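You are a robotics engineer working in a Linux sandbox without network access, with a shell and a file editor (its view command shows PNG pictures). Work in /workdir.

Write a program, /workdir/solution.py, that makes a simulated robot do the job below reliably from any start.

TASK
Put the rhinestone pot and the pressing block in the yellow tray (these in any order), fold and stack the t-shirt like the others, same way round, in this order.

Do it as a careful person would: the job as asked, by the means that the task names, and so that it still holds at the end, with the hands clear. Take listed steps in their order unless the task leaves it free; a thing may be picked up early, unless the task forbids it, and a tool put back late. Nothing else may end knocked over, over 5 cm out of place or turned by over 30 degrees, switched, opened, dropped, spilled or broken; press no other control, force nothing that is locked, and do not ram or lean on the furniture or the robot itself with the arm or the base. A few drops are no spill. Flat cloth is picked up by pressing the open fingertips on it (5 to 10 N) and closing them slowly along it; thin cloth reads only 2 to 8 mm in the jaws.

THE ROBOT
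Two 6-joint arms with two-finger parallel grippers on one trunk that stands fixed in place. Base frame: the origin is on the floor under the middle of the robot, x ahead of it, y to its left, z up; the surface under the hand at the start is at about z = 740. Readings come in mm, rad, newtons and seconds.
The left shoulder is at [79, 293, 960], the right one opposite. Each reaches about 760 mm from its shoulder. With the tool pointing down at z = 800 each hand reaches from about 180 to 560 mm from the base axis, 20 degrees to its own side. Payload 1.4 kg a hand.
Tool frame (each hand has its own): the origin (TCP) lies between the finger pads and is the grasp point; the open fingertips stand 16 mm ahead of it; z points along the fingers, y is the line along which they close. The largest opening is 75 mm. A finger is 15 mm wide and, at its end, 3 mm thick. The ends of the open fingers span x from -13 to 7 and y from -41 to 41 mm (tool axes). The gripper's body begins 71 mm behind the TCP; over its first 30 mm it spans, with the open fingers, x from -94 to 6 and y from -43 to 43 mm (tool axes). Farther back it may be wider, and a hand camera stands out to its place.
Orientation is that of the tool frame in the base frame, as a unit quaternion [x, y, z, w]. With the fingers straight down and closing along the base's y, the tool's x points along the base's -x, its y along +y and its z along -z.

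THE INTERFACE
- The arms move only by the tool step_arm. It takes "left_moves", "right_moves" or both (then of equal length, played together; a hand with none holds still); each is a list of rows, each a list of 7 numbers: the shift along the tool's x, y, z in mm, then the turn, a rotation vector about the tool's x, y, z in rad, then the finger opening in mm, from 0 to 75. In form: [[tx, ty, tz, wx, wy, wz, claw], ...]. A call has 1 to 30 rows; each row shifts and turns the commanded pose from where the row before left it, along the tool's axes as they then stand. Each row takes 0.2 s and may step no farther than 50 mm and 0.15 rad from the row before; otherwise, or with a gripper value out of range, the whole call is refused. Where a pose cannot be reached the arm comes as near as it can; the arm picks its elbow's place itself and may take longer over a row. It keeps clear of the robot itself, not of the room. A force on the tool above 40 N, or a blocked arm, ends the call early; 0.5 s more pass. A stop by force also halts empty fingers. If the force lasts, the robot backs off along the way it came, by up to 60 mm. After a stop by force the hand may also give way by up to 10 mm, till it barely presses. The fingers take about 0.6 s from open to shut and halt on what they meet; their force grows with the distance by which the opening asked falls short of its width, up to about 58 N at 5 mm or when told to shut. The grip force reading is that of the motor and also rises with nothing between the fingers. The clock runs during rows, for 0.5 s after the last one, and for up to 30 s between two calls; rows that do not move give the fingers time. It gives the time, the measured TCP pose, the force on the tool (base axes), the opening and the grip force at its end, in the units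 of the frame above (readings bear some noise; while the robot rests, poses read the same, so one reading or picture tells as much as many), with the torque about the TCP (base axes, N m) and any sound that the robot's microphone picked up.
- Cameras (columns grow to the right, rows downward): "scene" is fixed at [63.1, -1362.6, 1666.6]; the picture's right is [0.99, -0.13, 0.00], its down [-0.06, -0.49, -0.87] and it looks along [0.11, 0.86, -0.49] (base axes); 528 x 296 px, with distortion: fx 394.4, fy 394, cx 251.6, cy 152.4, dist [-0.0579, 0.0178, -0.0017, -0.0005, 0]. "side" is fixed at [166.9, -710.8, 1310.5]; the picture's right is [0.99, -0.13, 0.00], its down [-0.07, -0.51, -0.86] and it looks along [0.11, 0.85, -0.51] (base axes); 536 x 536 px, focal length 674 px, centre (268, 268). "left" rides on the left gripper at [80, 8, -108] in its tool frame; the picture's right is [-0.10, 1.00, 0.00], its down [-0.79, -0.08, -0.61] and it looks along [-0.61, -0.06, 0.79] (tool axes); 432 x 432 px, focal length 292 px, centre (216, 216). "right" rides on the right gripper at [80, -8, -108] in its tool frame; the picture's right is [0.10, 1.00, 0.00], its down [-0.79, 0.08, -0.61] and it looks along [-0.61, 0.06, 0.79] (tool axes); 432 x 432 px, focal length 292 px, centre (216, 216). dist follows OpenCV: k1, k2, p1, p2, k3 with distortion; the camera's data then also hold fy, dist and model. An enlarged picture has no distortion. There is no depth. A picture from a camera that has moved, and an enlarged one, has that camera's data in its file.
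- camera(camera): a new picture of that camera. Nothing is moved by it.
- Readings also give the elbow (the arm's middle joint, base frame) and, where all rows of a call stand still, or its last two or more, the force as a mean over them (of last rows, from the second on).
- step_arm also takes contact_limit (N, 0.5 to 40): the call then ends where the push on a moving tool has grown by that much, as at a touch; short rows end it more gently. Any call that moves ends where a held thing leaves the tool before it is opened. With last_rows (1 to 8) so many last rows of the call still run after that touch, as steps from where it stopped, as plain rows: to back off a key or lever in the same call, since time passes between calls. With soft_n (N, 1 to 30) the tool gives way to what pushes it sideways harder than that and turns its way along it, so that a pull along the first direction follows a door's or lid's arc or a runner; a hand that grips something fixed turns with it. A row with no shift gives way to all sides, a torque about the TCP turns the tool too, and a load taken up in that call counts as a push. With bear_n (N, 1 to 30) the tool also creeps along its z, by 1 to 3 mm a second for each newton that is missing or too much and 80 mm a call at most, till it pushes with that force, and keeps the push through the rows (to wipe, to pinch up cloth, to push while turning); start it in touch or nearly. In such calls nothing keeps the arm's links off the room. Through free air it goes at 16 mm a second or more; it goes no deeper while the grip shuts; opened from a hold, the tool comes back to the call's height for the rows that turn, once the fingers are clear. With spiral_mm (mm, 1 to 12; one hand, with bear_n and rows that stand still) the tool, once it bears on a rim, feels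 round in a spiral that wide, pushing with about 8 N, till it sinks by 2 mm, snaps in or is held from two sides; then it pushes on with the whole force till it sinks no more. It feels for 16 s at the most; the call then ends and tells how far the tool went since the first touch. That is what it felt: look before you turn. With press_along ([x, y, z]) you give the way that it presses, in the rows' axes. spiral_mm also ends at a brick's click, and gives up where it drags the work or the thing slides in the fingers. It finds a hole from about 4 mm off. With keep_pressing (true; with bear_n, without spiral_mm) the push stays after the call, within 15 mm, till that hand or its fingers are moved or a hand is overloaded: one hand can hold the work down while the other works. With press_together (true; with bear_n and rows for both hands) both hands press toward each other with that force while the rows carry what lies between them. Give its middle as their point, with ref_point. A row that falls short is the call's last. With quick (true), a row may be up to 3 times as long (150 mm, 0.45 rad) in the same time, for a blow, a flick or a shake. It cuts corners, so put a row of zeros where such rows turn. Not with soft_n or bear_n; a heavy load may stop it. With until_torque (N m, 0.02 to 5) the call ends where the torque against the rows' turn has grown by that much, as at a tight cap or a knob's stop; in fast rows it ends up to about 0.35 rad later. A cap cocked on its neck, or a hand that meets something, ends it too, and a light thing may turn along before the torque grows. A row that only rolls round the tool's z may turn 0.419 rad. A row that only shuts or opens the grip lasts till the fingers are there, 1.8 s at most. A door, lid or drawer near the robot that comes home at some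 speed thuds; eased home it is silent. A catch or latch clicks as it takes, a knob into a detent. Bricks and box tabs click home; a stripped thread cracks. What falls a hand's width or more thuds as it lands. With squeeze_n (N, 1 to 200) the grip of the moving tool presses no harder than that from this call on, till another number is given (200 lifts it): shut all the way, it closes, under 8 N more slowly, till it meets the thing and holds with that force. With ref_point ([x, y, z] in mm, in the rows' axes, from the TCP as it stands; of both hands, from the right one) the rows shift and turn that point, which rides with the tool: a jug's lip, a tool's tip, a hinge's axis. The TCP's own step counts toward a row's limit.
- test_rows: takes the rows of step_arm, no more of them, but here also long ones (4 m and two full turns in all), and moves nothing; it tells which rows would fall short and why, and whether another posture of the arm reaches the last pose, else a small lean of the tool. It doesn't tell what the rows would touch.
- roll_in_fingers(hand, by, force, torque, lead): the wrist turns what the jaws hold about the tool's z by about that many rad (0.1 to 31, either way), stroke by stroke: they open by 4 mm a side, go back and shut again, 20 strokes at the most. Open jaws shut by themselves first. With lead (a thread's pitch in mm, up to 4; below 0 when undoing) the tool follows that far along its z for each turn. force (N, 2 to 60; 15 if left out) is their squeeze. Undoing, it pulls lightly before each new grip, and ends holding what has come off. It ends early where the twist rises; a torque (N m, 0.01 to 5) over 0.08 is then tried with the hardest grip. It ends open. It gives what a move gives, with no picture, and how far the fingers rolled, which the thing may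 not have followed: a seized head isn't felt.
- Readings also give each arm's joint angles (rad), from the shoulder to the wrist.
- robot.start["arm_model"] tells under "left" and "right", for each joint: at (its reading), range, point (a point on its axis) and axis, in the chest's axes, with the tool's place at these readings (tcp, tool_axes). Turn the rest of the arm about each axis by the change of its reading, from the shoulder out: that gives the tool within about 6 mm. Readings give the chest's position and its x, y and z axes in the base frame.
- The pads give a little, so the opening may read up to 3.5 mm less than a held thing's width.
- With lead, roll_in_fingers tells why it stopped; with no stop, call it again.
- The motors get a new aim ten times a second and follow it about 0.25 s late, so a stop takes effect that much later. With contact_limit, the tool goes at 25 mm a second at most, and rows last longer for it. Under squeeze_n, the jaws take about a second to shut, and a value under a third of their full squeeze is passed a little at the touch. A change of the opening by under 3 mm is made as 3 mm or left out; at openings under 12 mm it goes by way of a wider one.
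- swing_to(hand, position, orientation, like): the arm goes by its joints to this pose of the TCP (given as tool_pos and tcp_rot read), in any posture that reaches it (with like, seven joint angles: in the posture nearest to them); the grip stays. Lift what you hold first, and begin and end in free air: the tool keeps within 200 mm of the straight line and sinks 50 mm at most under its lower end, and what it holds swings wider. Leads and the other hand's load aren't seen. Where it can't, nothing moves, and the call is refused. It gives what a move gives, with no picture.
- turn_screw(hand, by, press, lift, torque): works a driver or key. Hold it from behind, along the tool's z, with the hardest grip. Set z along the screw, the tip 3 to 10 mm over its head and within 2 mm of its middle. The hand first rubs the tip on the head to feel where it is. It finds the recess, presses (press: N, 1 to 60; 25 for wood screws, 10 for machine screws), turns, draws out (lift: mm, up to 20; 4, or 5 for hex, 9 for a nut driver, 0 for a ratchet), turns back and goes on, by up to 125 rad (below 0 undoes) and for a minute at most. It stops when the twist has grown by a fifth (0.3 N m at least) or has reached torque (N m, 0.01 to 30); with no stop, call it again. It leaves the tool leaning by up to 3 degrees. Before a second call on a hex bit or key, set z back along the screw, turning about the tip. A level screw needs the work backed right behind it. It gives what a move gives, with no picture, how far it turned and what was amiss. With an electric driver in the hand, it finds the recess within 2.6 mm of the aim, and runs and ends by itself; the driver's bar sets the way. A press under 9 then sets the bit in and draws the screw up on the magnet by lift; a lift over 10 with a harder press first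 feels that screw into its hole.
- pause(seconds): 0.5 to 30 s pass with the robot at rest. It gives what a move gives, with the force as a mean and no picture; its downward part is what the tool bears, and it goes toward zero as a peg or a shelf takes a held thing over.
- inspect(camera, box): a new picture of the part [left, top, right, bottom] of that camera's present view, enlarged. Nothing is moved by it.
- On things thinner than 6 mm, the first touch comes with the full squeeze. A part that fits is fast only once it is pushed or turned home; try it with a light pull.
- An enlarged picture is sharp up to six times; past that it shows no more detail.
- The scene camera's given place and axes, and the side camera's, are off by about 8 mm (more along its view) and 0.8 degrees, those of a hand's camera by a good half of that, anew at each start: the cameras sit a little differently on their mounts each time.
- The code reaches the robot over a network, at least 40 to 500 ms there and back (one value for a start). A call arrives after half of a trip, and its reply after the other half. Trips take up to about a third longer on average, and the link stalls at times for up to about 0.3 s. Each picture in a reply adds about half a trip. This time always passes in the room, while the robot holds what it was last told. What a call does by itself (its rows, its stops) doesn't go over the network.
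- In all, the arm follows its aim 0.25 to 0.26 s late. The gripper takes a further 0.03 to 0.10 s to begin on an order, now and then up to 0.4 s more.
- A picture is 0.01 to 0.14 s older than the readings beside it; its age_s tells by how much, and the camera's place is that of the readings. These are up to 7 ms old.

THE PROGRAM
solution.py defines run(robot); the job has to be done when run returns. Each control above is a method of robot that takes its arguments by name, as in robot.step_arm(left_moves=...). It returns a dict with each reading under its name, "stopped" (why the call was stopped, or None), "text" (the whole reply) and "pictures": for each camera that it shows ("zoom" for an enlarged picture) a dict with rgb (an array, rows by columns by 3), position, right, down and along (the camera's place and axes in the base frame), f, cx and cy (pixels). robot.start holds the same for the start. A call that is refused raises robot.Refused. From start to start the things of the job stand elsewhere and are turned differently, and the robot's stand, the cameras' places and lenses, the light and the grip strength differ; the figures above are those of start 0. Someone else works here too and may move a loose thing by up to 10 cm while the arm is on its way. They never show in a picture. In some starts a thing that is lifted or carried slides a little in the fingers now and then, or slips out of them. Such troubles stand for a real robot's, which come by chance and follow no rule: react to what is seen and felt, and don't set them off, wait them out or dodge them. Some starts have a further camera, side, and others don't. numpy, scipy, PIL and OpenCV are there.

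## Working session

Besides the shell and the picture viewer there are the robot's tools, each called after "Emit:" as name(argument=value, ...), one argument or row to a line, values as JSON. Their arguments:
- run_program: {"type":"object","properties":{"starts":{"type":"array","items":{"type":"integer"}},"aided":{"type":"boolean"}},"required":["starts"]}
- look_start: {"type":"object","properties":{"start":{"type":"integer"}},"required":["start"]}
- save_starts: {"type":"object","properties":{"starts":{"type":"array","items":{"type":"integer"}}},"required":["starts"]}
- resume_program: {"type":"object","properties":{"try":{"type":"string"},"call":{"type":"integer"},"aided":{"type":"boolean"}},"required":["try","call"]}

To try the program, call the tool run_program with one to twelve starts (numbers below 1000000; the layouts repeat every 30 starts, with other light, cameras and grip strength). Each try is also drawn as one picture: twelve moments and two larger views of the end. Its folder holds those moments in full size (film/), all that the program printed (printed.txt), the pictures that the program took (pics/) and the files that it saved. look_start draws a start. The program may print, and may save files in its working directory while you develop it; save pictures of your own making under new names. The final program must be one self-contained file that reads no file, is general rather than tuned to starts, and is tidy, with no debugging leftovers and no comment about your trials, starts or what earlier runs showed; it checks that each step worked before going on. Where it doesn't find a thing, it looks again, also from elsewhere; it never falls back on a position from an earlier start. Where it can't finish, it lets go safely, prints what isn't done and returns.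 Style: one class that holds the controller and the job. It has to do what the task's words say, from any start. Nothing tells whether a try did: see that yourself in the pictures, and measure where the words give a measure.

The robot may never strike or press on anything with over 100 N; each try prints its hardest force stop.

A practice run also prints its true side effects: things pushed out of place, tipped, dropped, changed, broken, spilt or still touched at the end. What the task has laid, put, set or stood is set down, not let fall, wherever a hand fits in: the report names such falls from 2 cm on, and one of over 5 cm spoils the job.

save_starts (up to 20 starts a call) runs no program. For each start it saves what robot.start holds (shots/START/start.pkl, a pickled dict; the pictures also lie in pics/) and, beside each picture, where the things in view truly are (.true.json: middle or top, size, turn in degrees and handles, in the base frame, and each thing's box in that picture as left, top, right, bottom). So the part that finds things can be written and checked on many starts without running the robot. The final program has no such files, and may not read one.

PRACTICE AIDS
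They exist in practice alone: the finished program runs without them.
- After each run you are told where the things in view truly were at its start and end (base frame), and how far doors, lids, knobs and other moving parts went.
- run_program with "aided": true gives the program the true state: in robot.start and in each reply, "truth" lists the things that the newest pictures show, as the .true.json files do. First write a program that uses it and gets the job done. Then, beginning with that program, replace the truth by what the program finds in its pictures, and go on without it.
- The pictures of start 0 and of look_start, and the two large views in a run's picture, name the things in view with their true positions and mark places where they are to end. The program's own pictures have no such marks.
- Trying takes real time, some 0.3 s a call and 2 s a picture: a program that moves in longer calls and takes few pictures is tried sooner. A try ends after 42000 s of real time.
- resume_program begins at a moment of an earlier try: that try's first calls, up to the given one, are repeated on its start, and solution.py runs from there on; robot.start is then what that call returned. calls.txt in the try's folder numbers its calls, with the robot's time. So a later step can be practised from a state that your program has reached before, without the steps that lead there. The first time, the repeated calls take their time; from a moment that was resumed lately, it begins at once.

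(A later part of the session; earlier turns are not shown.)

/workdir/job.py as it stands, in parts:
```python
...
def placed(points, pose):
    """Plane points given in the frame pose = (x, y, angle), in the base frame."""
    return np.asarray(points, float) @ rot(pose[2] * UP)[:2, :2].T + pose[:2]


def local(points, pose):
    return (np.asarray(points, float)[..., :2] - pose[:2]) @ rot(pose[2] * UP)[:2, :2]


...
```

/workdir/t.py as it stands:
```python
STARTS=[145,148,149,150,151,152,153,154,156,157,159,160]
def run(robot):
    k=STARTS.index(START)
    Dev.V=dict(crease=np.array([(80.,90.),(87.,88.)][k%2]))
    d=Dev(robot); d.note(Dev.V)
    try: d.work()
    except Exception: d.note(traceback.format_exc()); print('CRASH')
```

View /workdir/v.png

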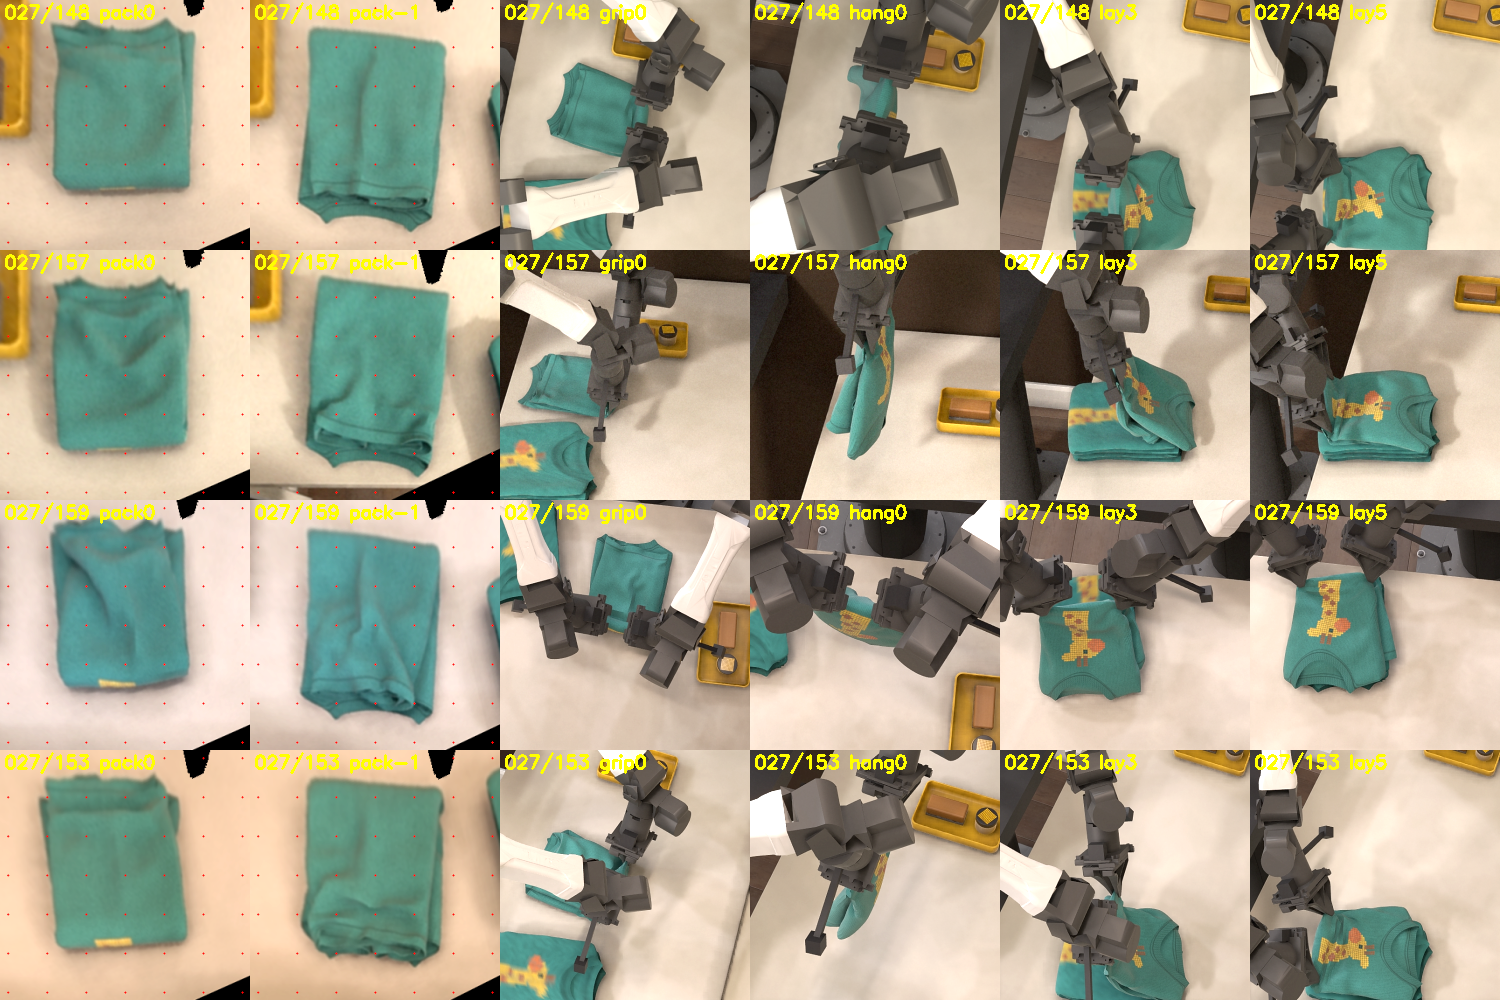

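```bash
cd /workdir && cat > c14.py <<'E'
import glob,re,sys,pickle,numpy as np
from job import *
np.set_printoptions(suppress=True,linewidth=220)
num=lambda s:[float(x) for x in re.findall(r'-?\d+\.?\d*(?:e[+-]?\d+)?',s)]
CR={23:(96,87),24:(98,84),25:(94,86),26:(94,86)}
R=[]
for run in map(int,sys.argv[1:]):
  for d in sorted(glob.glob(f'runs/{run:03d}_*')):
    L=open(d+'/log.txt').read().split('\n')
    if any('TEST' in l or 'REFOLD' in l for l in L): continue
    cr=CR.get(run) or num(L[0] if 'crease' in L[0] else [l for l in L if 'crease' in l][0])[:2]
    sh=num([l for l in L if l.startswith('   shirt')][0]); lf=num([l for l in L if l.startswith('   left [')][0])
    i=[k for k,l in enumerate(L) if l.startswith('   held')][0]; h=num(L[i]); w=num(L[i-2].split(' w')[-1])[0] if ' l p' in L[i-2] else num(L[i-1].split(' w')[-1])[0]
    T=[l for l in L[i:i+16] if 'turn_over l' in l]
    k=[n for n,l in enumerate(T) if num(l.split(' w')[-1])[0]>20][0]
    land=num(T[k-1].split('turn_over l')[1])[:6]
    tr=[num(l) for l in L[i:] if l.startswith('   TRUTH [')][0]
    pose=np.array(lf[2:5]); 
    R.append([run,int(d.split('start')[1]),*sh[:2],lf[0]-cr[0],lf[1]-cr[1],lf[3],np.degrees(lf[4]),placed([430,0],pose)[1],tr[4],h[3],w*10,land[1],land[2],land[4],local(land[:2],pose)[1]])
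R=np.array(R); R=R[np.lexsort((R[:,3],np.round(R[:,2]/50)))]
print('run start x0 cy | dL(h) dL(s) | y ang neckY(fit) neckY(true) heldv w landY landZ errY landV')
for r in R: print(' '.join('%5.0f'%x for x in r))
print(R.mean(0).round(),R.std(0).round(),np.corrcoef(R.T)[5].round(2),sep='\n')
E
python c14.py 23 25 26 27
```

```text
run start x0 cy | dL(h) dL(s) | y ang neckY(fit) neckY(true) heldv w landY landZ errY landV
   25   110   202  -173   -24   -21    19    -2     2     7   220    20   -51   766    -5   -57
   25   111   204  -170    -9   -22    11     2    24    13   217    40   -34   759    -2   -55
   23    60   208  -169   -11   -17    10     2    23    13   220    35   -31   757     1   -51
   27   150   209  -169    -5   -22     6     1    14     6   220    26   -38   766    -1   -51
   27   160   221  -121   -17   -17    18    -0    18    13   220    37   -36   760    -0   -54
   25    70   219  -120   -15   -16    16    -0    16     9   222    30   -36   756     1   -52
   23    70   219  -119   -19   -21    20    -0    20     9   222    23   -33   758     3   -52
   25   112   203   -72   -12   -22    11    -1     7    11   223    21   -46   765    -1   -54
   25    79   203   -69   -18    -6    18    -0    18     2   220    32   -34   766    -3   -52
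   23    79   202   -68   -13   -14     9     2    22     7   221    22   -29   765    -1   -48
   27   154   207   -21   -15   -22     2    -0     2    -3   221    24   -48   756    -2   -50
   23    64   208   -19   -11   -20     1     1    10    -2   223    22   -42   760     0   -50
   23    63   212   -16   -14   -13    -3     4    27     3   222    20   -26   754     3   -47
   27   153   208   -13   -13   -18     4     3    29     2   220    28   -25   757    -0   -49
   23    88   263  -174   -26    -7    15    -3    -6    -3   218    20   -41   761     3   -39
   27   148   264  -172   -18   -10     7     0     7     7   221    22   -40   755     4   -47
   26   118   264  -172   -18   -12    10    -1     1    -6   220    19   -42   759     0   -45
   25   104   274  -119   -24    -6    17    -1    13     1   224    21   -34   755     3   -47
   23    65   266  -118   -25    -5    13    -2    -0    -4   222    22   -39   759     2   -41
   23    69   271  -117   -26   -16    21    -1    17    -3   223    20   -32   765     1   -50
   27   159   270  -117   -16   -26    12     1    20    -2   224    21   -35   758     3   -53
   26   129   269  -115   -16   -23     9     5    43    20   222    19   -29   755     2   -64
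   23    68   259   -74   -18   -13    22    -3     1    -2   224    16   -40   762     2   -45
   27   151   256   -73   -15    -6    19    -3    -3    -3   224    16   -48   771    -4   -49
   26   133   258   -72   -20    -5     9    -2    -8    -8   222    25   -50   767    -2   -45
   23    61   258   -72   -18   -11    18    -2     5     0   225    17   -42   766     2   -49
   25   103   257   -69   -14   -11    18    -3    -4   -15   223    19   -44   764     0   -44
   26   116   263   -24   -13   -13    -6     1     3    -3   221    26   -47   758    -1   -48
   23    86   263   -23    -9   -21   -10     2     7    -3   224    21   -45   761    -0   -49
   26   115   303  -174   -28   -24    27    -2    10    16   220    23   -48   769     2   -62
   27   149   312  -172   -31    -6     8    -1    -0    -4   220    29   -42   764    -1   -43
   27   157   309  -172   -25   -23     4     2    21    10   221    30   -37   760     1   -55
   25    97   309  -171   -26     2     5    -0     5    -4   220    17   -35   756     2   -40
   26   127   311  -171   -31   -11     3     1    12     4   219    22   -36   770    -1   -46
   26   119   312  -170   -26   -11     8     1    13     0   221    20   -41   767    -2   -53
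   27   145   304  -169   -15   -26    20    -1    11     3   222    19   -43   760     3   -56
   26    78   322  -164   -27   -15    22    -1    17    -7   222    20   -32   766    -0   -50
   23    78   322  -163   -30   -15     7     2    24    -4   219    24   -26   766     1   -47
   25    78   321  -163   -24   -11    10     2    23    -2   219    20   -28   758     2   -48
   27   152   300  -121   -19     5    14    -1     5    -5   224    16   -40   762     4   -47
   25   101   307   -69   -23     3     7    -1    -1   -13   223    16   -40   759    -1   -40
   26   126   311   -68   -20    -2    -3     2    10    -3   224    26   -37   760     2   -44
   27   156   312   -68   -20    -5     0     1     4    -7   224    19   -44   768    -3   -48
   25    96   311   -67   -23    -9    12     1    20     3   223    28   -36   758     1   -55
[  25.  109.  262. -112.  -19.  -13.   10.    0.   11.    1.  222.   23.  -38.  761.    0.  -49.]
[ 2. 33. 42. 54.  6.  8.  8.  2. 11.  8.  2.  6.  7.  5.  2.  5.]
[-0.   -0.06  0.39  0.07 -0.38  1.   -0.08 -0.3  -0.46 -0.58  0.18 -0.28 -0.04  0.07  0.03  0.72]
```

```bash
cd /workdir && wc -l job.py dev.py t.py && sed -n 1,270p job.py
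```

```text
 1095 job.py
   78 dev.py
    7 t.py
 1180 total
"""Puts the rhinestone pot and the pressing block in the tray, then folds the t-shirt and stacks it.

Both sides of the shirt are folded in and the hem is laid over the collar. The packet is spun round on
the table, hung from its fold and laid on the pile, which brings the collar to the top. That takes both
hands, so the pile is slid to where both reach and slid back afterwards.

Lengths are in mm. A pose on the table is (x, y, angle); a shirt's angle points toward its collar.
"""
from contextlib import suppress

import cv2
import numpy as np
from numpy import radians as rad
from scipy.optimize import least_squares
from scipy.spatial import cKDTree
from scipy.spatial.transform import Rotation

HANDS = ("left", "right")
SIDE = {"left": 1, "right": -1}
OTHER = {"left": "right", "right": "left"}
JOINTS = [0, 1, 3, 4, 5, 6]
UP = np.array([0.0, 0.0, 1.0])
TABLE = 740.0
PILE_TOP = TABLE + 42
TIP = np.array([-3.0, 0.0, 16.0])
ELBOW = 0.55
LAG = np.array([0.004, 0.014, 0.014, 0.010, 0.012, 0.011])
STIFFNESS = np.array([80.0, 80.0, 80.0, 10.0, 10.0, 10.0])
FINGERTIPS = np.array([[4.5, -39.3, 16.0], [4.5, 39.3, 16.0]])
# Spheres that cover an arm: link (upper arm, forearm, wrist, tool), centre and radius; the last two are the fingers.
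HULL = np.array([(0, 200, 0, 0, 45), (0, 275, 0, 0, 65), (1, 58, -45, 0, 65), (1, 145, -25, 0, 38), (1, 200, -11, 0, 40),
                 (1, 245, 0, 0, 51), (2, 31, 3, 0, 45), (2, 95, -22, 0, 38), (3, -45, 0, -154, 35), (3, -45, 0, -110, 33),
                 (3, -80, -42, -64, 18), (3, -80, 42, -64, 18), (3, -8, -50, -66, 18), (3, -8, 50, -66, 18),
                 (3, 20, 0, -118, 14), (3, 55, 0, -118, 14), (3, 90, 0, -118, 20), (3, -30, 0, -35, 24), (3, -3, 0, 0, 20)])


def mirrored(half):
    return np.vstack([half, np.array(half)[::-1] * [1, -1]]).astype(float)


def oblong(length, width):
    return mirrored([(-length / 2, width / 2), (length / 2, width / 2)])


SHIRT = mirrored([(0, 167), (262, 167), (247, 206), (337, 262), (347, 257), (382, 198), (409, 142), (440, 66),
                  (452, 54), (441, 35), (436, 15)])
FOLDED = mirrored([(-112, 84), (-40, 91), (95, 92), (103, 66), (113, 54), (103, 35), (98, 15)])
LID = 21 * np.c_[np.cos(rad(np.arange(0, 360, 15))), np.sin(rad(np.arange(0, 360, 15)))]
# What is looked for: its colour, its outline and holes from above, between which heights, and the angles to try.
LOOKS = dict(shirt=("teal", [SHIRT], (3, 3), np.arange(-30, 31, 5)),
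             pile=("teal", [FOLDED], (10, 32), np.arange(-45, 46, 5)),
             stack=("teal", [FOLDED], (10, 56), np.arange(-30, 31, 5)),
             tray=("yellow", [oblong(170, 110)], (4, 24), np.arange(-90, 90, 3)),
             pot=("dark", [LID, oblong(28, 28)], (31, 33), np.arange(0, 90, 10)),
             block=("brown", [oblong(75, 36)], (9, 26), np.arange(-90, 90, 5)))
# What goes in the tray: half length and half width, and its place along the tray.
LOOSE = dict(pot=(np.array([21.0, 21.0]), 46), block=(np.array([37.5, 18.0]), -28))
TRAY = np.array([85.0, 55.0])
# The table stands in a corner: how far the walls are behind and to the left of the flat shirt's hem.
CORNER = np.array([575.0, 605.0])
# How far from the shirt's middle the side folds run, at the hem and at the shoulder.
CREASE = np.array([94.0, 86.0])
# The packet's way onto the pile: along and across it, height over it, the two hands' lean and their pitch.
LAYING = [(130, 10, 260, (50, 15), 0), (125, 10, 179, (50, 15), 0), (60, 10, 172, (50, 15), 5),
          (-5, 5, 120, (50, 15), 15), (-65, 0, 55, (40, 22), 30), (-86, 0, 20, (36, 26), 30)]


def rot(vector):
    return cv2.Rodrigues(np.asarray(vector, float))[0]


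def rotvec(matrix):
    return Rotation.from_matrix(matrix).as_rotvec()


def norm(vector):
    return float(np.linalg.norm(vector))


def heading(angle):
    return np.array([np.cos(angle), np.sin(angle), 0.0])


def bearing(vector):
    return float(np.arctan2(vector[1], vector[0]))


def wrap(angle, period=2 * np.pi):
    return (angle + period / 2) % period - period / 2


def tool(yaw=0.0, tilt=0.0, roll=0.0):
    """Fingers down and rolled, then leant by tilt so that they point toward the bearing yaw."""
    return rot(yaw * UP) @ rot([0, -tilt, 0]) @ rot(roll * UP) @ np.diag([-1.0, 1.0, -1.0])


def blend(a, b, share):
    return a @ rot(rotvec(a.T @ b) * share)


def placed(points, pose):
    """Plane points given in the frame pose = (x, y, angle), in the base frame."""
    return np.asarray(points, float) @ rot(pose[2] * UP)[:2, :2].T + pose[:2]


def local(points, pose):
    return (np.asarray(points, float)[..., :2] - pose[:2]) @ rot(pose[2] * UP)[:2, :2]


def block_gap(block, points):
    """Distances of points from a block (pose, half sizes, top), and the ways in which they grow."""
    pose, half, top = block
    flat = local(points, pose)
    beyond = np.c_[np.abs(flat) - half, points[:, 2] - top]
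    away = np.where(beyond.max(1, keepdims=True) > 0, np.maximum(beyond, 0), beyond == beyond.max(1, keepdims=True))
    away /= np.linalg.norm(away, axis=1)[:, None]
    return (away * beyond).sum(1), (away * np.c_[np.sign(flat), np.ones(len(flat))]) @ rot(pose[2] * UP).T


def outline_points(polygon):
    """Points a millimetre apart along a clockwise polygon, with their outward normals."""
    points, normals = [], []
    for a, b in zip(polygon, np.roll(polygon, -1, 0)):
        n = int(norm(b - a)) + 1
        points.append(a + (b - a) * ((np.arange(n) + 0.5) / n)[:, None])
        normals.append(np.tile([a[1] - b[1], b[0] - a[0]], (n, 1)) / norm(b - a))
    return np.vstack(points), np.vstack(normals)


def align(edge, polygon, pose, limit=np.inf):
    """The pose at which the polygon, as far to the left as limit, best fits edge points with their normals."""
    points, normals = outline_points(polygon)
    points, normals = points[points[:, 1] < limit], normals[points[:, 1] < limit]
    tree = cKDTree(np.c_[points, 30 * normals])
    for gate in (45, 35, 25, 18, 14, 12):
        distance, index = tree.query(np.c_[local(edge, pose), 30 * local(edge[:, 2:], pose * [0, 0, 1])])
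        seen, index = edge[distance < gate], index[distance < gate]
        if len(seen) < 60:
            raise RuntimeError("the cloth does not lie where it should")
        pose = least_squares(lambda x: ((local(seen, x) - points[index]) * normals[index]).sum(1), pose,
                             loss="cauchy", f_scale=gate / 6, x_scale=[1, 1, 0.005]).x
    return pose


def border(edge, pose, axis, sign, near, span, gate=45):
    """Where the side that faces one way of an axis of pose lies at both ends of a span (at near, if unseen)."""
    points, normals = local(edge, pose), local(edge[:, 2:], pose * [0, 0, 1])
    share = (points[:, 1 - axis] - span[0]) / (span[1] - span[0])
    use = (sign * normals[:, axis] > 0.7) & (share > 0) & (share < 1) & (np.abs(points[:, axis] - near) < gate)
    if use.sum() < 20:
        return np.full(2, float(near))
    share, value = share[use], points[use, axis]
    return least_squares(lambda x: np.r_[x[0] * (1 - share) + x[1] * share - value, 0.3 * (x[1] - x[0])],
                         [np.median(value)] * 2, loss="soft_l1", f_scale=3).x


def fit_folded(edge, pose, length):
    """For folded cloth whose lower edge has its middle about at pose: that pose, the cloth's length,
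    and where its left and right sides lie at both ends."""
    edge = edge[(np.abs(local(edge, pose) - [length / 2, 0]) < [length / 2 + 60, 135]).all(1)]
    if len(edge) < 200:
        raise RuntimeError("the t-shirt does not lie where it should")
    turn = np.angle(np.sum(((edge[:, 2] + 1j * edge[:, 3]) * np.exp(-1j * pose[2])) ** 4)) / 4
    pose = np.r_[placed([length / 2, 0], pose) - length / 2 * heading(pose[2] + turn)[:2], pose[2] + turn]
    for gate in (60, 35, 35):
        sides = np.array([border(edge, pose, 1, side, 90 * side, (10, length - 20), gate) for side in (1, -1)])
        lower = border(edge, pose, 0, -1, 0, (-70, 70), gate)
        turn = (np.diff(sides.mean(0)) * length - np.diff(lower) * 140)[0] / (length ** 2 + 140 ** 2)
        pose = np.r_[placed([lower.mean(), sides.mean() - turn * length / 2], pose), pose[2] + turn]
    return pose, float(np.percentile(local(edge, pose)[:, 0], 96)), sides


def project(view, points):
    q = (points - view["position"]) @ view["axes"]
    depth = np.where(q[..., 2:] > 1, q[..., 2:], np.nan)
    return view["centre"] + view["f"] * q[..., :2] / depth


def ground(view, pixels, z):
    rays = np.c_[(pixels - view["centre"]) / view["f"], np.ones(len(pixels))] @ view["axes"].T
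    return view["position"] + rays * ((z - view["position"][2]) / np.minimum(rays[:, 2], -1e-3))[:, None]


def tealness(rgb):
    return (rgb[..., 1] - rgb[..., 0]) / (rgb[..., 1] + rgb[..., 0] + 12)


class Job:
    def __init__(self, robot):
        self.robot = robot
        self.now = robot.start
        self.model, self.error, self.aim, self.joints, self.drag, self.width = ({} for _ in range(6))
        self.hidden, self.seen, self.shirt, self.corner = {}, {}, None, np.array([900.0, 700.0])
        self.blocks = dict(stand=(np.zeros(3), (158, 450), 880), table=(np.zeros(3), (2000, 2000), TABLE))
        for hand in HANDS:
            self.load_model(hand, robot.start["arm_model"][hand])
            self.blocks[hand] = np.r_[self.model[hand]["points"][0, :2], 0], (58, 50), 970
            self.error[hand] = np.zeros(12)
            self.width[hand] = min(75.0, self.now[hand + "_width"])
            self.resync(hand)

    # ---- kinematics

    def load_model(self, hand, model):
        chest = np.array(self.now["chest position"])
        axes = np.array(model["axis"])[JOINTS]
        limits = np.array(model["range"])[JOINTS] + [0.05, -0.05]
        limits[2, 0] = ELBOW
        self.model[hand] = dict(
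            at=np.array(model["at"])[JOINTS], limits=limits, points=np.array(model["point"])[JOINTS] + chest,
            axes=axes / np.linalg.norm(axes, axis=1)[:, None], tcp=np.array(model["tcp"]) + chest,
            tool=Rotation.from_matrix(np.array(model["tool_axes"]).T).as_matrix())

    def forward(self, hand, q):
        """TCP, tool axes, joint places and joint axes at the angles q."""
        m = self.model[hand]
        turn, shift, points, axes = np.eye(3), np.zeros(3), [], []
        for point, axis, angle in zip(m["points"], m["axes"], q - m["at"]):
            points.append(turn @ point + shift)
            axes.append(turn @ axis)
            turn = turn @ rot(axis * angle)
            shift = points[-1] - turn @ point
        return turn @ m["tcp"] + shift, turn @ m["tool"], np.array(points), np.array(axes)

    def fingertips(self, hand, q):
        """Where the middle between the fingertips truly is at the readings q, and the tool's axes."""
        p, axes = self.forward(hand, q + self.error[hand][:6])[:2]
        return p + axes @ TIP, axes

    def read_joints(self, hand):
        return np.array(self.now[hand + "_joint angles"])[JOINTS]

    def pose(self, hand):
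        return self.fingertips(hand, self.read_joints(hand))

    def goal(self, hand):
        return self.fingertips(hand, self.joints[hand])

    def arrange(self, wishes, seeds=None, firm=1.0, turning=25.0, level=0.0):
        """Joints that put the fingertips at the wished places, clear of everything, with the tool
        turned as nearly as wished; and by how many mm that fails."""
        q = {**self.joints, **(seeds or {})}
        link, radius = HULL[:, 0].astype(int), HULL[:, 4]
        moved = np.arange(6) <= np.array([1, 2, 3, 5])[link][:, None]
        low, high = np.vstack([self.model[hand]["limits"] for hand in HANDS]).T
        free = np.repeat([hand in wishes for hand in HANDS], 6)
        x = np.clip(np.r_[q["left"], q["right"]], low, high)
        for _ in range(80):
            rows, wants, centres, rates, fault = [], [], [], [], 0.0
            for n, hand in enumerate(HANDS):
                p, axes, points, spins = self.forward(hand, x[6 * n:6 * n + 6] + self.error[hand][:6])
                own = np.eye(12)[6 * n:6 * n + 6]
                along = points[2:5] - points[1:4]
                along /= np.linalg.norm(along, axis=1)[:, None]
                frames = np.r_[np.stack([along, np.cross(spins[1:4], along), spins[1:4]], -1), [axes]]
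                centre = np.einsum("kij,kj->ki", frames[link], HULL[:, 1:4]) + np.r_[points[1:4], [p]][link]
                rate = np.einsum("kji,jm->kim", np.cross(spins, centre[:, None] - points) * moved[..., None], own)
                centres.append(centre)
                rates.append(rate)
                if hand not in wishes:
                    continue
                tip = p + axes @ TIP
                miss = wishes[hand][0] - tip
                rows += [firm * np.cross(spins, tip - points).T @ own, turning * spins.T @ own,
                         level * np.cross(spins, axes[:, 1]).T[2:] @ own]
                wants += [firm * miss, turning * rotvec(wishes[hand][1] @ axes.T), [-level * axes[2, 1]]]
                fault = max(fault, firm * norm(miss))
                for name, block in self.blocks.items():
                    gap, away = block_gap(block, centre)
                    lack = np.where(np.arange(len(gap)) < len(gap) - 2 * (name == "table" or name in HANDS), radius + 12 - gap, 0)
```

```bash
cd /workdir && sed -n 271,540p job.py
```

```text
                    rows.append(np.einsum("ki,kim->km", away, rate)[lack > 0])
                    wants.append(lack[lack > 0])
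                    fault = max(fault, lack.max())
            apart = centres[0][:, None] - centres[1]
            distance = np.linalg.norm(apart, axis=-1)
            lack = radius[:, None] + radius + 22 - distance
            i, j = np.nonzero(lack > 0)
            rows.append(np.einsum("ki,kim->km", apart[i, j] / distance[i, j, None], rates[0][i] - rates[1][j]))
            wants.append(lack[i, j])
            jac, want = np.vstack(rows), np.concatenate(wants)
            fault = max(fault, lack.max())
            slope = jac.T @ want
            jac = jac * (free & ~((x <= low) & (slope < 0)) & ~((x >= high) & (slope > 0)))
            step = np.linalg.solve(jac.T @ jac + (400 + 250 * firm * fault) * np.eye(12), jac.T @ want)
            x, before = np.clip(x + step * 0.12 / max(0.12, np.abs(step).max()), low, high), x
            if norm(x - before) < 4e-4:
                break
        return {hand: x[6 * n:6 * n + 6] for n, hand in enumerate(HANDS) if hand in wishes}, fault

    def home(self, hands):
        return {hand: self.model[hand]["at"] for hand in hands}

    # ---- moving

    def resync(self, hand):
        self.joints[hand] = self.read_joints(hand)
        self.aim[hand] = self.forward(hand, self.joints[hand])[:2]
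        self.drag[hand] = np.zeros(6)

    def anchor(self, hand):
        """After a move that was cut short, make the commanded pose a known one again."""
        self.resync(hand)
        like = list(self.now[hand + "_joint angles"])
        like[3] = max(like[3], ELBOW)
        with suppress(self.robot.Refused):
            self.now = self.robot.swing_to(hand=hand, position=list(self.now[hand + "_tool_pos"]),
                                           orientation=list(self.now[hand + "_tcp_rot"]), like=like)
        self.joints[hand] = self.read_joints(hand)

    def send(self, tracks, **options):
        """Play (joints, opening, push) samples, with joint friction and give fed forward; False if stopped."""
        poses = {}
        for hand, track in tracks.items():
            poses[hand] = [(*self.aim[hand], self.width[hand])]
            for q, width, push in track:
                self.drag[hand] = np.clip(self.drag[hand] + (q - self.joints[hand]) / 0.006, -1, 1)
                self.joints[hand] = q
                p, axes, points, spins = self.forward(hand, q)
                torque = np.cross(spins, p + axes @ TIP - points) @ (-push * UP) / 1000
                aim = q + LAG * self.drag[hand] + torque / STIFFNESS
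                limits = self.model[hand]["limits"] + [-0.04, 0.04]
                poses[hand].append((*self.forward(hand, np.clip(aim, *limits.T))[:2], width))
            self.aim[hand], self.width[hand] = poses[hand][-1][:2], poses[hand][-1][2]
        rows = {hand: [] for hand in tracks}
        count = len(next(iter(tracks.values())))
        for i in range(count):
            legs = {hand: (path[i], path[i + 1]) for hand, path in poses.items()}
            parts = 1 + int(max(max(norm(b[0] - a[0]) / 49, norm(rotvec(a[1].T @ b[1])) / 0.147)
                                for a, b in legs.values()))
            for hand, (a, b) in legs.items():
                turn = rotvec(a[1].T @ b[1]) / parts
                for k in range(parts):
                    shift = (a[1] @ rot(turn * k)).T @ (b[0] - a[0]) / parts
                    rows[hand].append([float(x) for x in (*shift, *turn, np.clip(b[2], 0, 75))])
        for first in range(0, len(next(iter(rows.values()))), 30):
            self.now = self.robot.step_arm(**{hand + "_moves": rows[hand][first:first + 30] for hand in rows}, **options)
            stopped = self.now["stopped"]
            if stopped or "short by" in self.now["text"]:
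                self.note("TROUBLE", self.now["text"])  # dev
                for hand in rows:
                    self.anchor(hand)
                if stopped or count == 1:
                    return not stopped
                reached = np.argmin([sum(norm(track[i][0] - self.joints[hand]) for hand, track in tracks.items())
                                     for i in range(count)])
                return self.send({hand: track[min(reached + 2, count - 1):] for hand, track in tracks.items()}, **options)
        return True

    def follow(self, paths, level=0.0, **options):
        """Run along (fingertip place, axes, opening, push) samples, one per row."""
        tracks, q = {hand: [] for hand in paths}, None
        for samples in zip(*paths.values()):
            wishes = dict(zip(paths, samples))
            q, fault = self.arrange(wishes, q, level=level)
            if fault > 5: self.note("FAULT", round(fault), [w[0].round() for w in wishes.values()])  # dev
            for hand, wish in wishes.items():
                tracks[hand].append((q[hand], *wish[2:]))
        return self.send(tracks, **options)

    def line(self, targets, step=30.0, rows=1, rest=0, push=(0.0, 0.0), **options):
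        """Straight lines to (fingertip place, axes, opening); None keeps a part as it is."""
        ends = {}
        for hand, target in targets.items():
            start = (*self.goal(hand), self.width[hand])
            end = [a if b is None else b for a, b in zip(start, target)]
            ends[hand] = start, end
            rows = max(rows, int(norm(end[0] - start[0]) / step) + 1, int(norm(rotvec(start[1].T @ end[1])) / 0.11) + 1)
        shares = np.r_[np.arange(1, rows + 1) / rows, np.ones(rest)]
        return self.follow({
            hand: [(a[0] + (b[0] - a[0]) * t, blend(a[1], b[1], t), a[2] + (b[2] - a[2]) * t,
                    push[0] + (push[1] - push[0]) * t) for t in shares] for hand, (a, b) in ends.items()}, **options)

    def shift(self, hands, by, back=0.0, **options):
        """Move the hands by a vector, and back along their fingers."""
        return self.line({hand: (self.goal(hand)[0] + by - back * self.goal(hand)[1][:, 2], None, None)
                          for hand in hands}, **options)

    def jaws(self, hands, opening, **options):
        return self.line({hand: (None, None, opening) for hand in hands}, **options)

    def travel(self, targets, rest=2):
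        """Move through free air by the joints, giving way where the arms would come too close."""
        wishes = {hand: (np.array(p, float), axes) for hand, (p, axes, _) in targets.items()}
        ends, fault = self.arrange(wishes, self.home(wishes))
        if fault > 5: self.note("FAULT goal", round(fault), [w[0].round() for w in wishes.values()])  # dev
        for _ in range(3):
            rows = 1 + int(max(max(np.abs(q - self.joints[hand]).max() / 0.12,
                                   norm(wishes[hand][0] - self.goal(hand)[0]) / 42) for hand, q in ends.items()))
            tracks, q = {hand: [] for hand in ends}, None
            for t in np.r_[np.arange(1, rows + 1) / rows, np.ones(rest)]:
                between = {hand: self.joints[hand] + (end - self.joints[hand]) * t for hand, end in ends.items()}
                q, fault = self.arrange({hand: self.fingertips(hand, between[hand]) for hand in ends}, q or between, 0.15)
                if fault > 10: self.note("FAULT way", round(fault))  # dev
                for hand, (_, _, opening) in targets.items():
                    tracks[hand].append((q[hand] if t < 1 else ends[hand], opening, 0.0))
            if self.send(tracks):
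                return
            self.shift(ends, 40 * UP)
        raise RuntimeError("an arm's way is blocked")

    def park(self, *hands):
        for hand in hands:
            place = np.array([260.0, 400.0 * SIDE[hand] - 50, 945.0])
            if self.goal(hand)[0][2] < 880:
                self.shift([hand], (900 - self.goal(hand)[0][2]) * UP)
            if norm(self.goal(hand)[0] - place) > 20:
                self.travel({hand: (place, tool(), 75.0)}, rest=0)

    # ---- seeing

    def look(self, hand):
        return self.view(hand, self.robot.camera(camera=hand)["pictures"][hand])

    def peek(self, hand, target, yaw=None, height=1130.0):
        """The views (one, or none if out of reach) that have the table point target ahead of the fingers."""
        self.park(OTHER[hand])
        if yaw is None:
            yaw = bearing(target[:2] - self.model[hand]["points"][0, :2]) / 2
        for z in np.arange(height, 940, -20.0):
            for tilt in rad([0, 8, 16, 24]):
                axes = tool(yaw, tilt)
                sight = axes @ [-0.36, 0, 0.93]
                p = np.r_[target[:2], TABLE] + sight * (z - TABLE) / sight[2] - axes @ ([80, 0, -108] - TIP)
                if p[0] > 215 and self.arrange({hand: (p, axes)}, self.home([hand]), turning=200)[1] < 1:
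                    self.travel({hand: (p, axes, 75.0)})
                    return [self.look(hand)]
        return []

    def view(self, hand, picture):
        """A hand camera's picture with the camera's place in the tool frame, as it is read."""
        p = np.array(self.now[hand + "_tool_pos"])
        axes = Rotation.from_quat(self.now[hand + "_tcp_rot"]).as_matrix()
        view = dict(hand=hand, q=self.read_joints(hand), f=picture["f"],
                    rgb=cv2.GaussianBlur(picture["rgb"].astype(np.float32), (0, 0), 0.8),
                    centre=np.array([picture["cx"], picture["cy"]]) - 0.5,
                    mount=axes.T @ (picture["position"] - p),
                    mount_axes=axes.T @ np.array([picture[k] for k in ("right", "down", "along")]).T)
        return self.locate(view, self.error[hand])

    def mounted(self, view, error):
        return dict(view, position=view["mount"] + view["mount_axes"] @ error[6:9],
                    axes=view["mount_axes"] @ rot(error[9:]))

    def locate(self, view, error):
        p, axes = self.forward(view["hand"], view["q"] + error[:6])[:2]
        view = self.mounted(view, error)
        return dict(view, position=p + axes @ view["position"], axes=axes @ view["axes"])

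    def find_fingers(self, views):
        """The pixels that the open gripper hides in every view, and its two fingertips."""
        score = np.max([np.maximum(v["rgb"].max(-1) / (0.62 * np.percentile(v["rgb"][..., 1], 90)),
                                   tealness(v["rgb"]) / 0.1) for v in views], 0)
        mask = cv2.morphologyEx((score < 1).astype(np.uint8), cv2.MORPH_OPEN, np.ones((2, 2)))
        mask[:150] = 0
        labels = cv2.connectedComponents(mask)[1]
        tips = []
        for left, right in ((90, 216), (216, 340)):
            count = np.bincount(labels[260:300, left:right].ravel())
            count[0] = 0
            ys, xs = np.nonzero(labels[:300, left:right] == count.argmax())
            tips.append((xs[ys < ys.min() + 4].mean() + left, ys.min()))
        return cv2.dilate(mask, np.ones((7, 7))) > 0, np.array(tips)

    def cloth_edges(self, view):
        """Pixels where cloth ends against the table, and pixels just outside them."""
        rgb = view["rgb"]
        mask = cv2.morphologyEx((tealness(rgb) > 0.09).astype(np.uint8), cv2.MORPH_OPEN, np.ones((3, 3)))
        found = [np.zeros((0, 4))]
        for contour in cv2.findContours(mask, cv2.RETR_EXTERNAL, cv2.CHAIN_APPROX_NONE)[0]:
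            if len(contour) > 60:
                c = contour[:, 0].astype(float)
                along = np.roll(c, -3, 0) - np.roll(c, 3, 0)
                out = along[:, ::-1] * [-1, 1] / (np.linalg.norm(along, axis=1)[:, None] + 1e-9)
                probe = np.round(c + 5 * out).astype(int)
                inside = (probe >= 0).all(1) & (probe < mask.shape[::-1]).all(1)
                c, out, (x, y) = c[inside], out[inside], probe[inside].T
                free = ~self.hidden[view["hand"]][y, x] & (rgb[y, x, 0] > 0.5 * np.median(rgb[..., 1][mask > 0]))
                found.append(np.c_[c + 0.6 * out, c + 2 * out][free])
        return np.split(np.vstack(found), 2, axis=1)

    def paint(self, view, colour):
        """+1 for the pixels of that colour, -1 for the others, 0 for those that can't tell."""
        rgb, seen = view["rgb"], ~self.hidden[view["hand"]]
        teal = tealness(rgb) > 0.1
        bare = rgb[seen & ~teal]
        r, g, b = np.moveaxis(rgb / np.median(bare[bare[:, 1] >= np.percentile(bare[:, 1], 30)], 0), -1, 0)
        warm, ruddy = r - b > 0.25 * r + 0.02, r - g > 0.38 * (r - b)
        if colour == "dark":
            shade = r / (cv2.morphologyEx(r, cv2.MORPH_CLOSE, np.ones((25, 25))) + 0.01)
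            vote = np.where(teal, -1, np.clip((0.68 - shade) / 0.15, -1, 1))
        elif colour == "yellow":
            vote = np.where(warm, 1.0 - ruddy, np.where((r < 0.4) & ~teal, 0, -1))
        else:
            vote = np.where(teal if colour == "teal" else warm & ruddy, 1, -1)
        return (vote * seen).astype(np.float32)

    def match(self, views, name, near=None, radius=0.0):
        """The pose at which the thing's outline best fits the views, and how well (1 at best)."""
        colour, polygons, heights, angles = LOOKS[name]
        cell = 5.0 if colour == "teal" else 2.0
        xs, ys = np.arange(100, self.corner[0], cell), np.arange(-850, self.corner[1], cell)
        angles = rad(angles) + (near[2] if name == "stack" else 0)
        grid = np.stack([*np.meshgrid(xs, ys, indexing="ij"), np.full((len(xs), len(ys)), TABLE)], -1)
        total, count = np.zeros((2, len(xs), len(ys)), np.float32)
        for view in views:
            paint = self.paint(view, colour)
            vote = np.min([cv2.remap(paint, np.nan_to_num(project(view, grid + z * UP), nan=-9).astype(np.float32),
                                     None, cv2.INTER_LINEAR) for z in heights], 0)
            total, count = total + vote, count + np.abs(vote)
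        seen = total / np.maximum(count, 1)
        middle = (polygons[0].min(0) + polygons[0].max(0)) / 2
        half = int(np.linalg.norm(polygons[0] - middle, axis=1).max() / cell) + 8
        best = (-np.inf, None)
        for angle in angles:
            shape = np.zeros((2 * half + 1,) * 2, np.uint8)
            corners = [placed(polygon - middle, np.array([0, 0, angle])) / cell + half for polygon in polygons]
            cv2.fillPoly(shape, [np.round(c[:, ::-1] * 16).astype(np.int32) for c in corners], 1, shift=4)
            around = cv2.dilate(shape, np.ones((9, 9))) - shape
            kernel = (shape / shape.sum() - around / around.sum()) / 2
            score = cv2.filter2D(seen, -1, kernel.astype(np.float32), borderType=cv2.BORDER_CONSTANT)
            if near is not None:
                score[np.linalg.norm(grid[..., :2] - near[:2], axis=-1) > radius] = -1
            at = np.unravel_index(score.argmax(), score.shape)
            if score[at] > best[0]:
                best = score[at], np.r_[placed(-middle, np.r_[grid[at][:2], angle]), angle]
        self.note("match", name, best[1][:2].round(), np.degrees(best[1][2]).round(), round(float(best[0]), 2))  # dev
        return best[1], float(best[0])

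    def rim(self, views, low, high):
        """Points and outward normals of the cloth's outline; its edges reach from height low to high."""
        found = [np.zeros((0, 4))]
        for view in views:
            edge, outside = self.cloth_edges(view)
            out = (ground(view, outside, low) - ground(view, edge, low))[:, :2]
            near, far = ground(view, edge, low)[:, :2], ground(view, edge, high)[:, :2]
            averted = ((near - view["position"][:2]) * out).sum(1, keepdims=True) > 0
            found.append(np.c_[np.where(averted, far, near), out / np.linalg.norm(out, axis=1)[:, None]])
        return np.vstack(found)

    def calibrate(self, views, tips, shirt):
```

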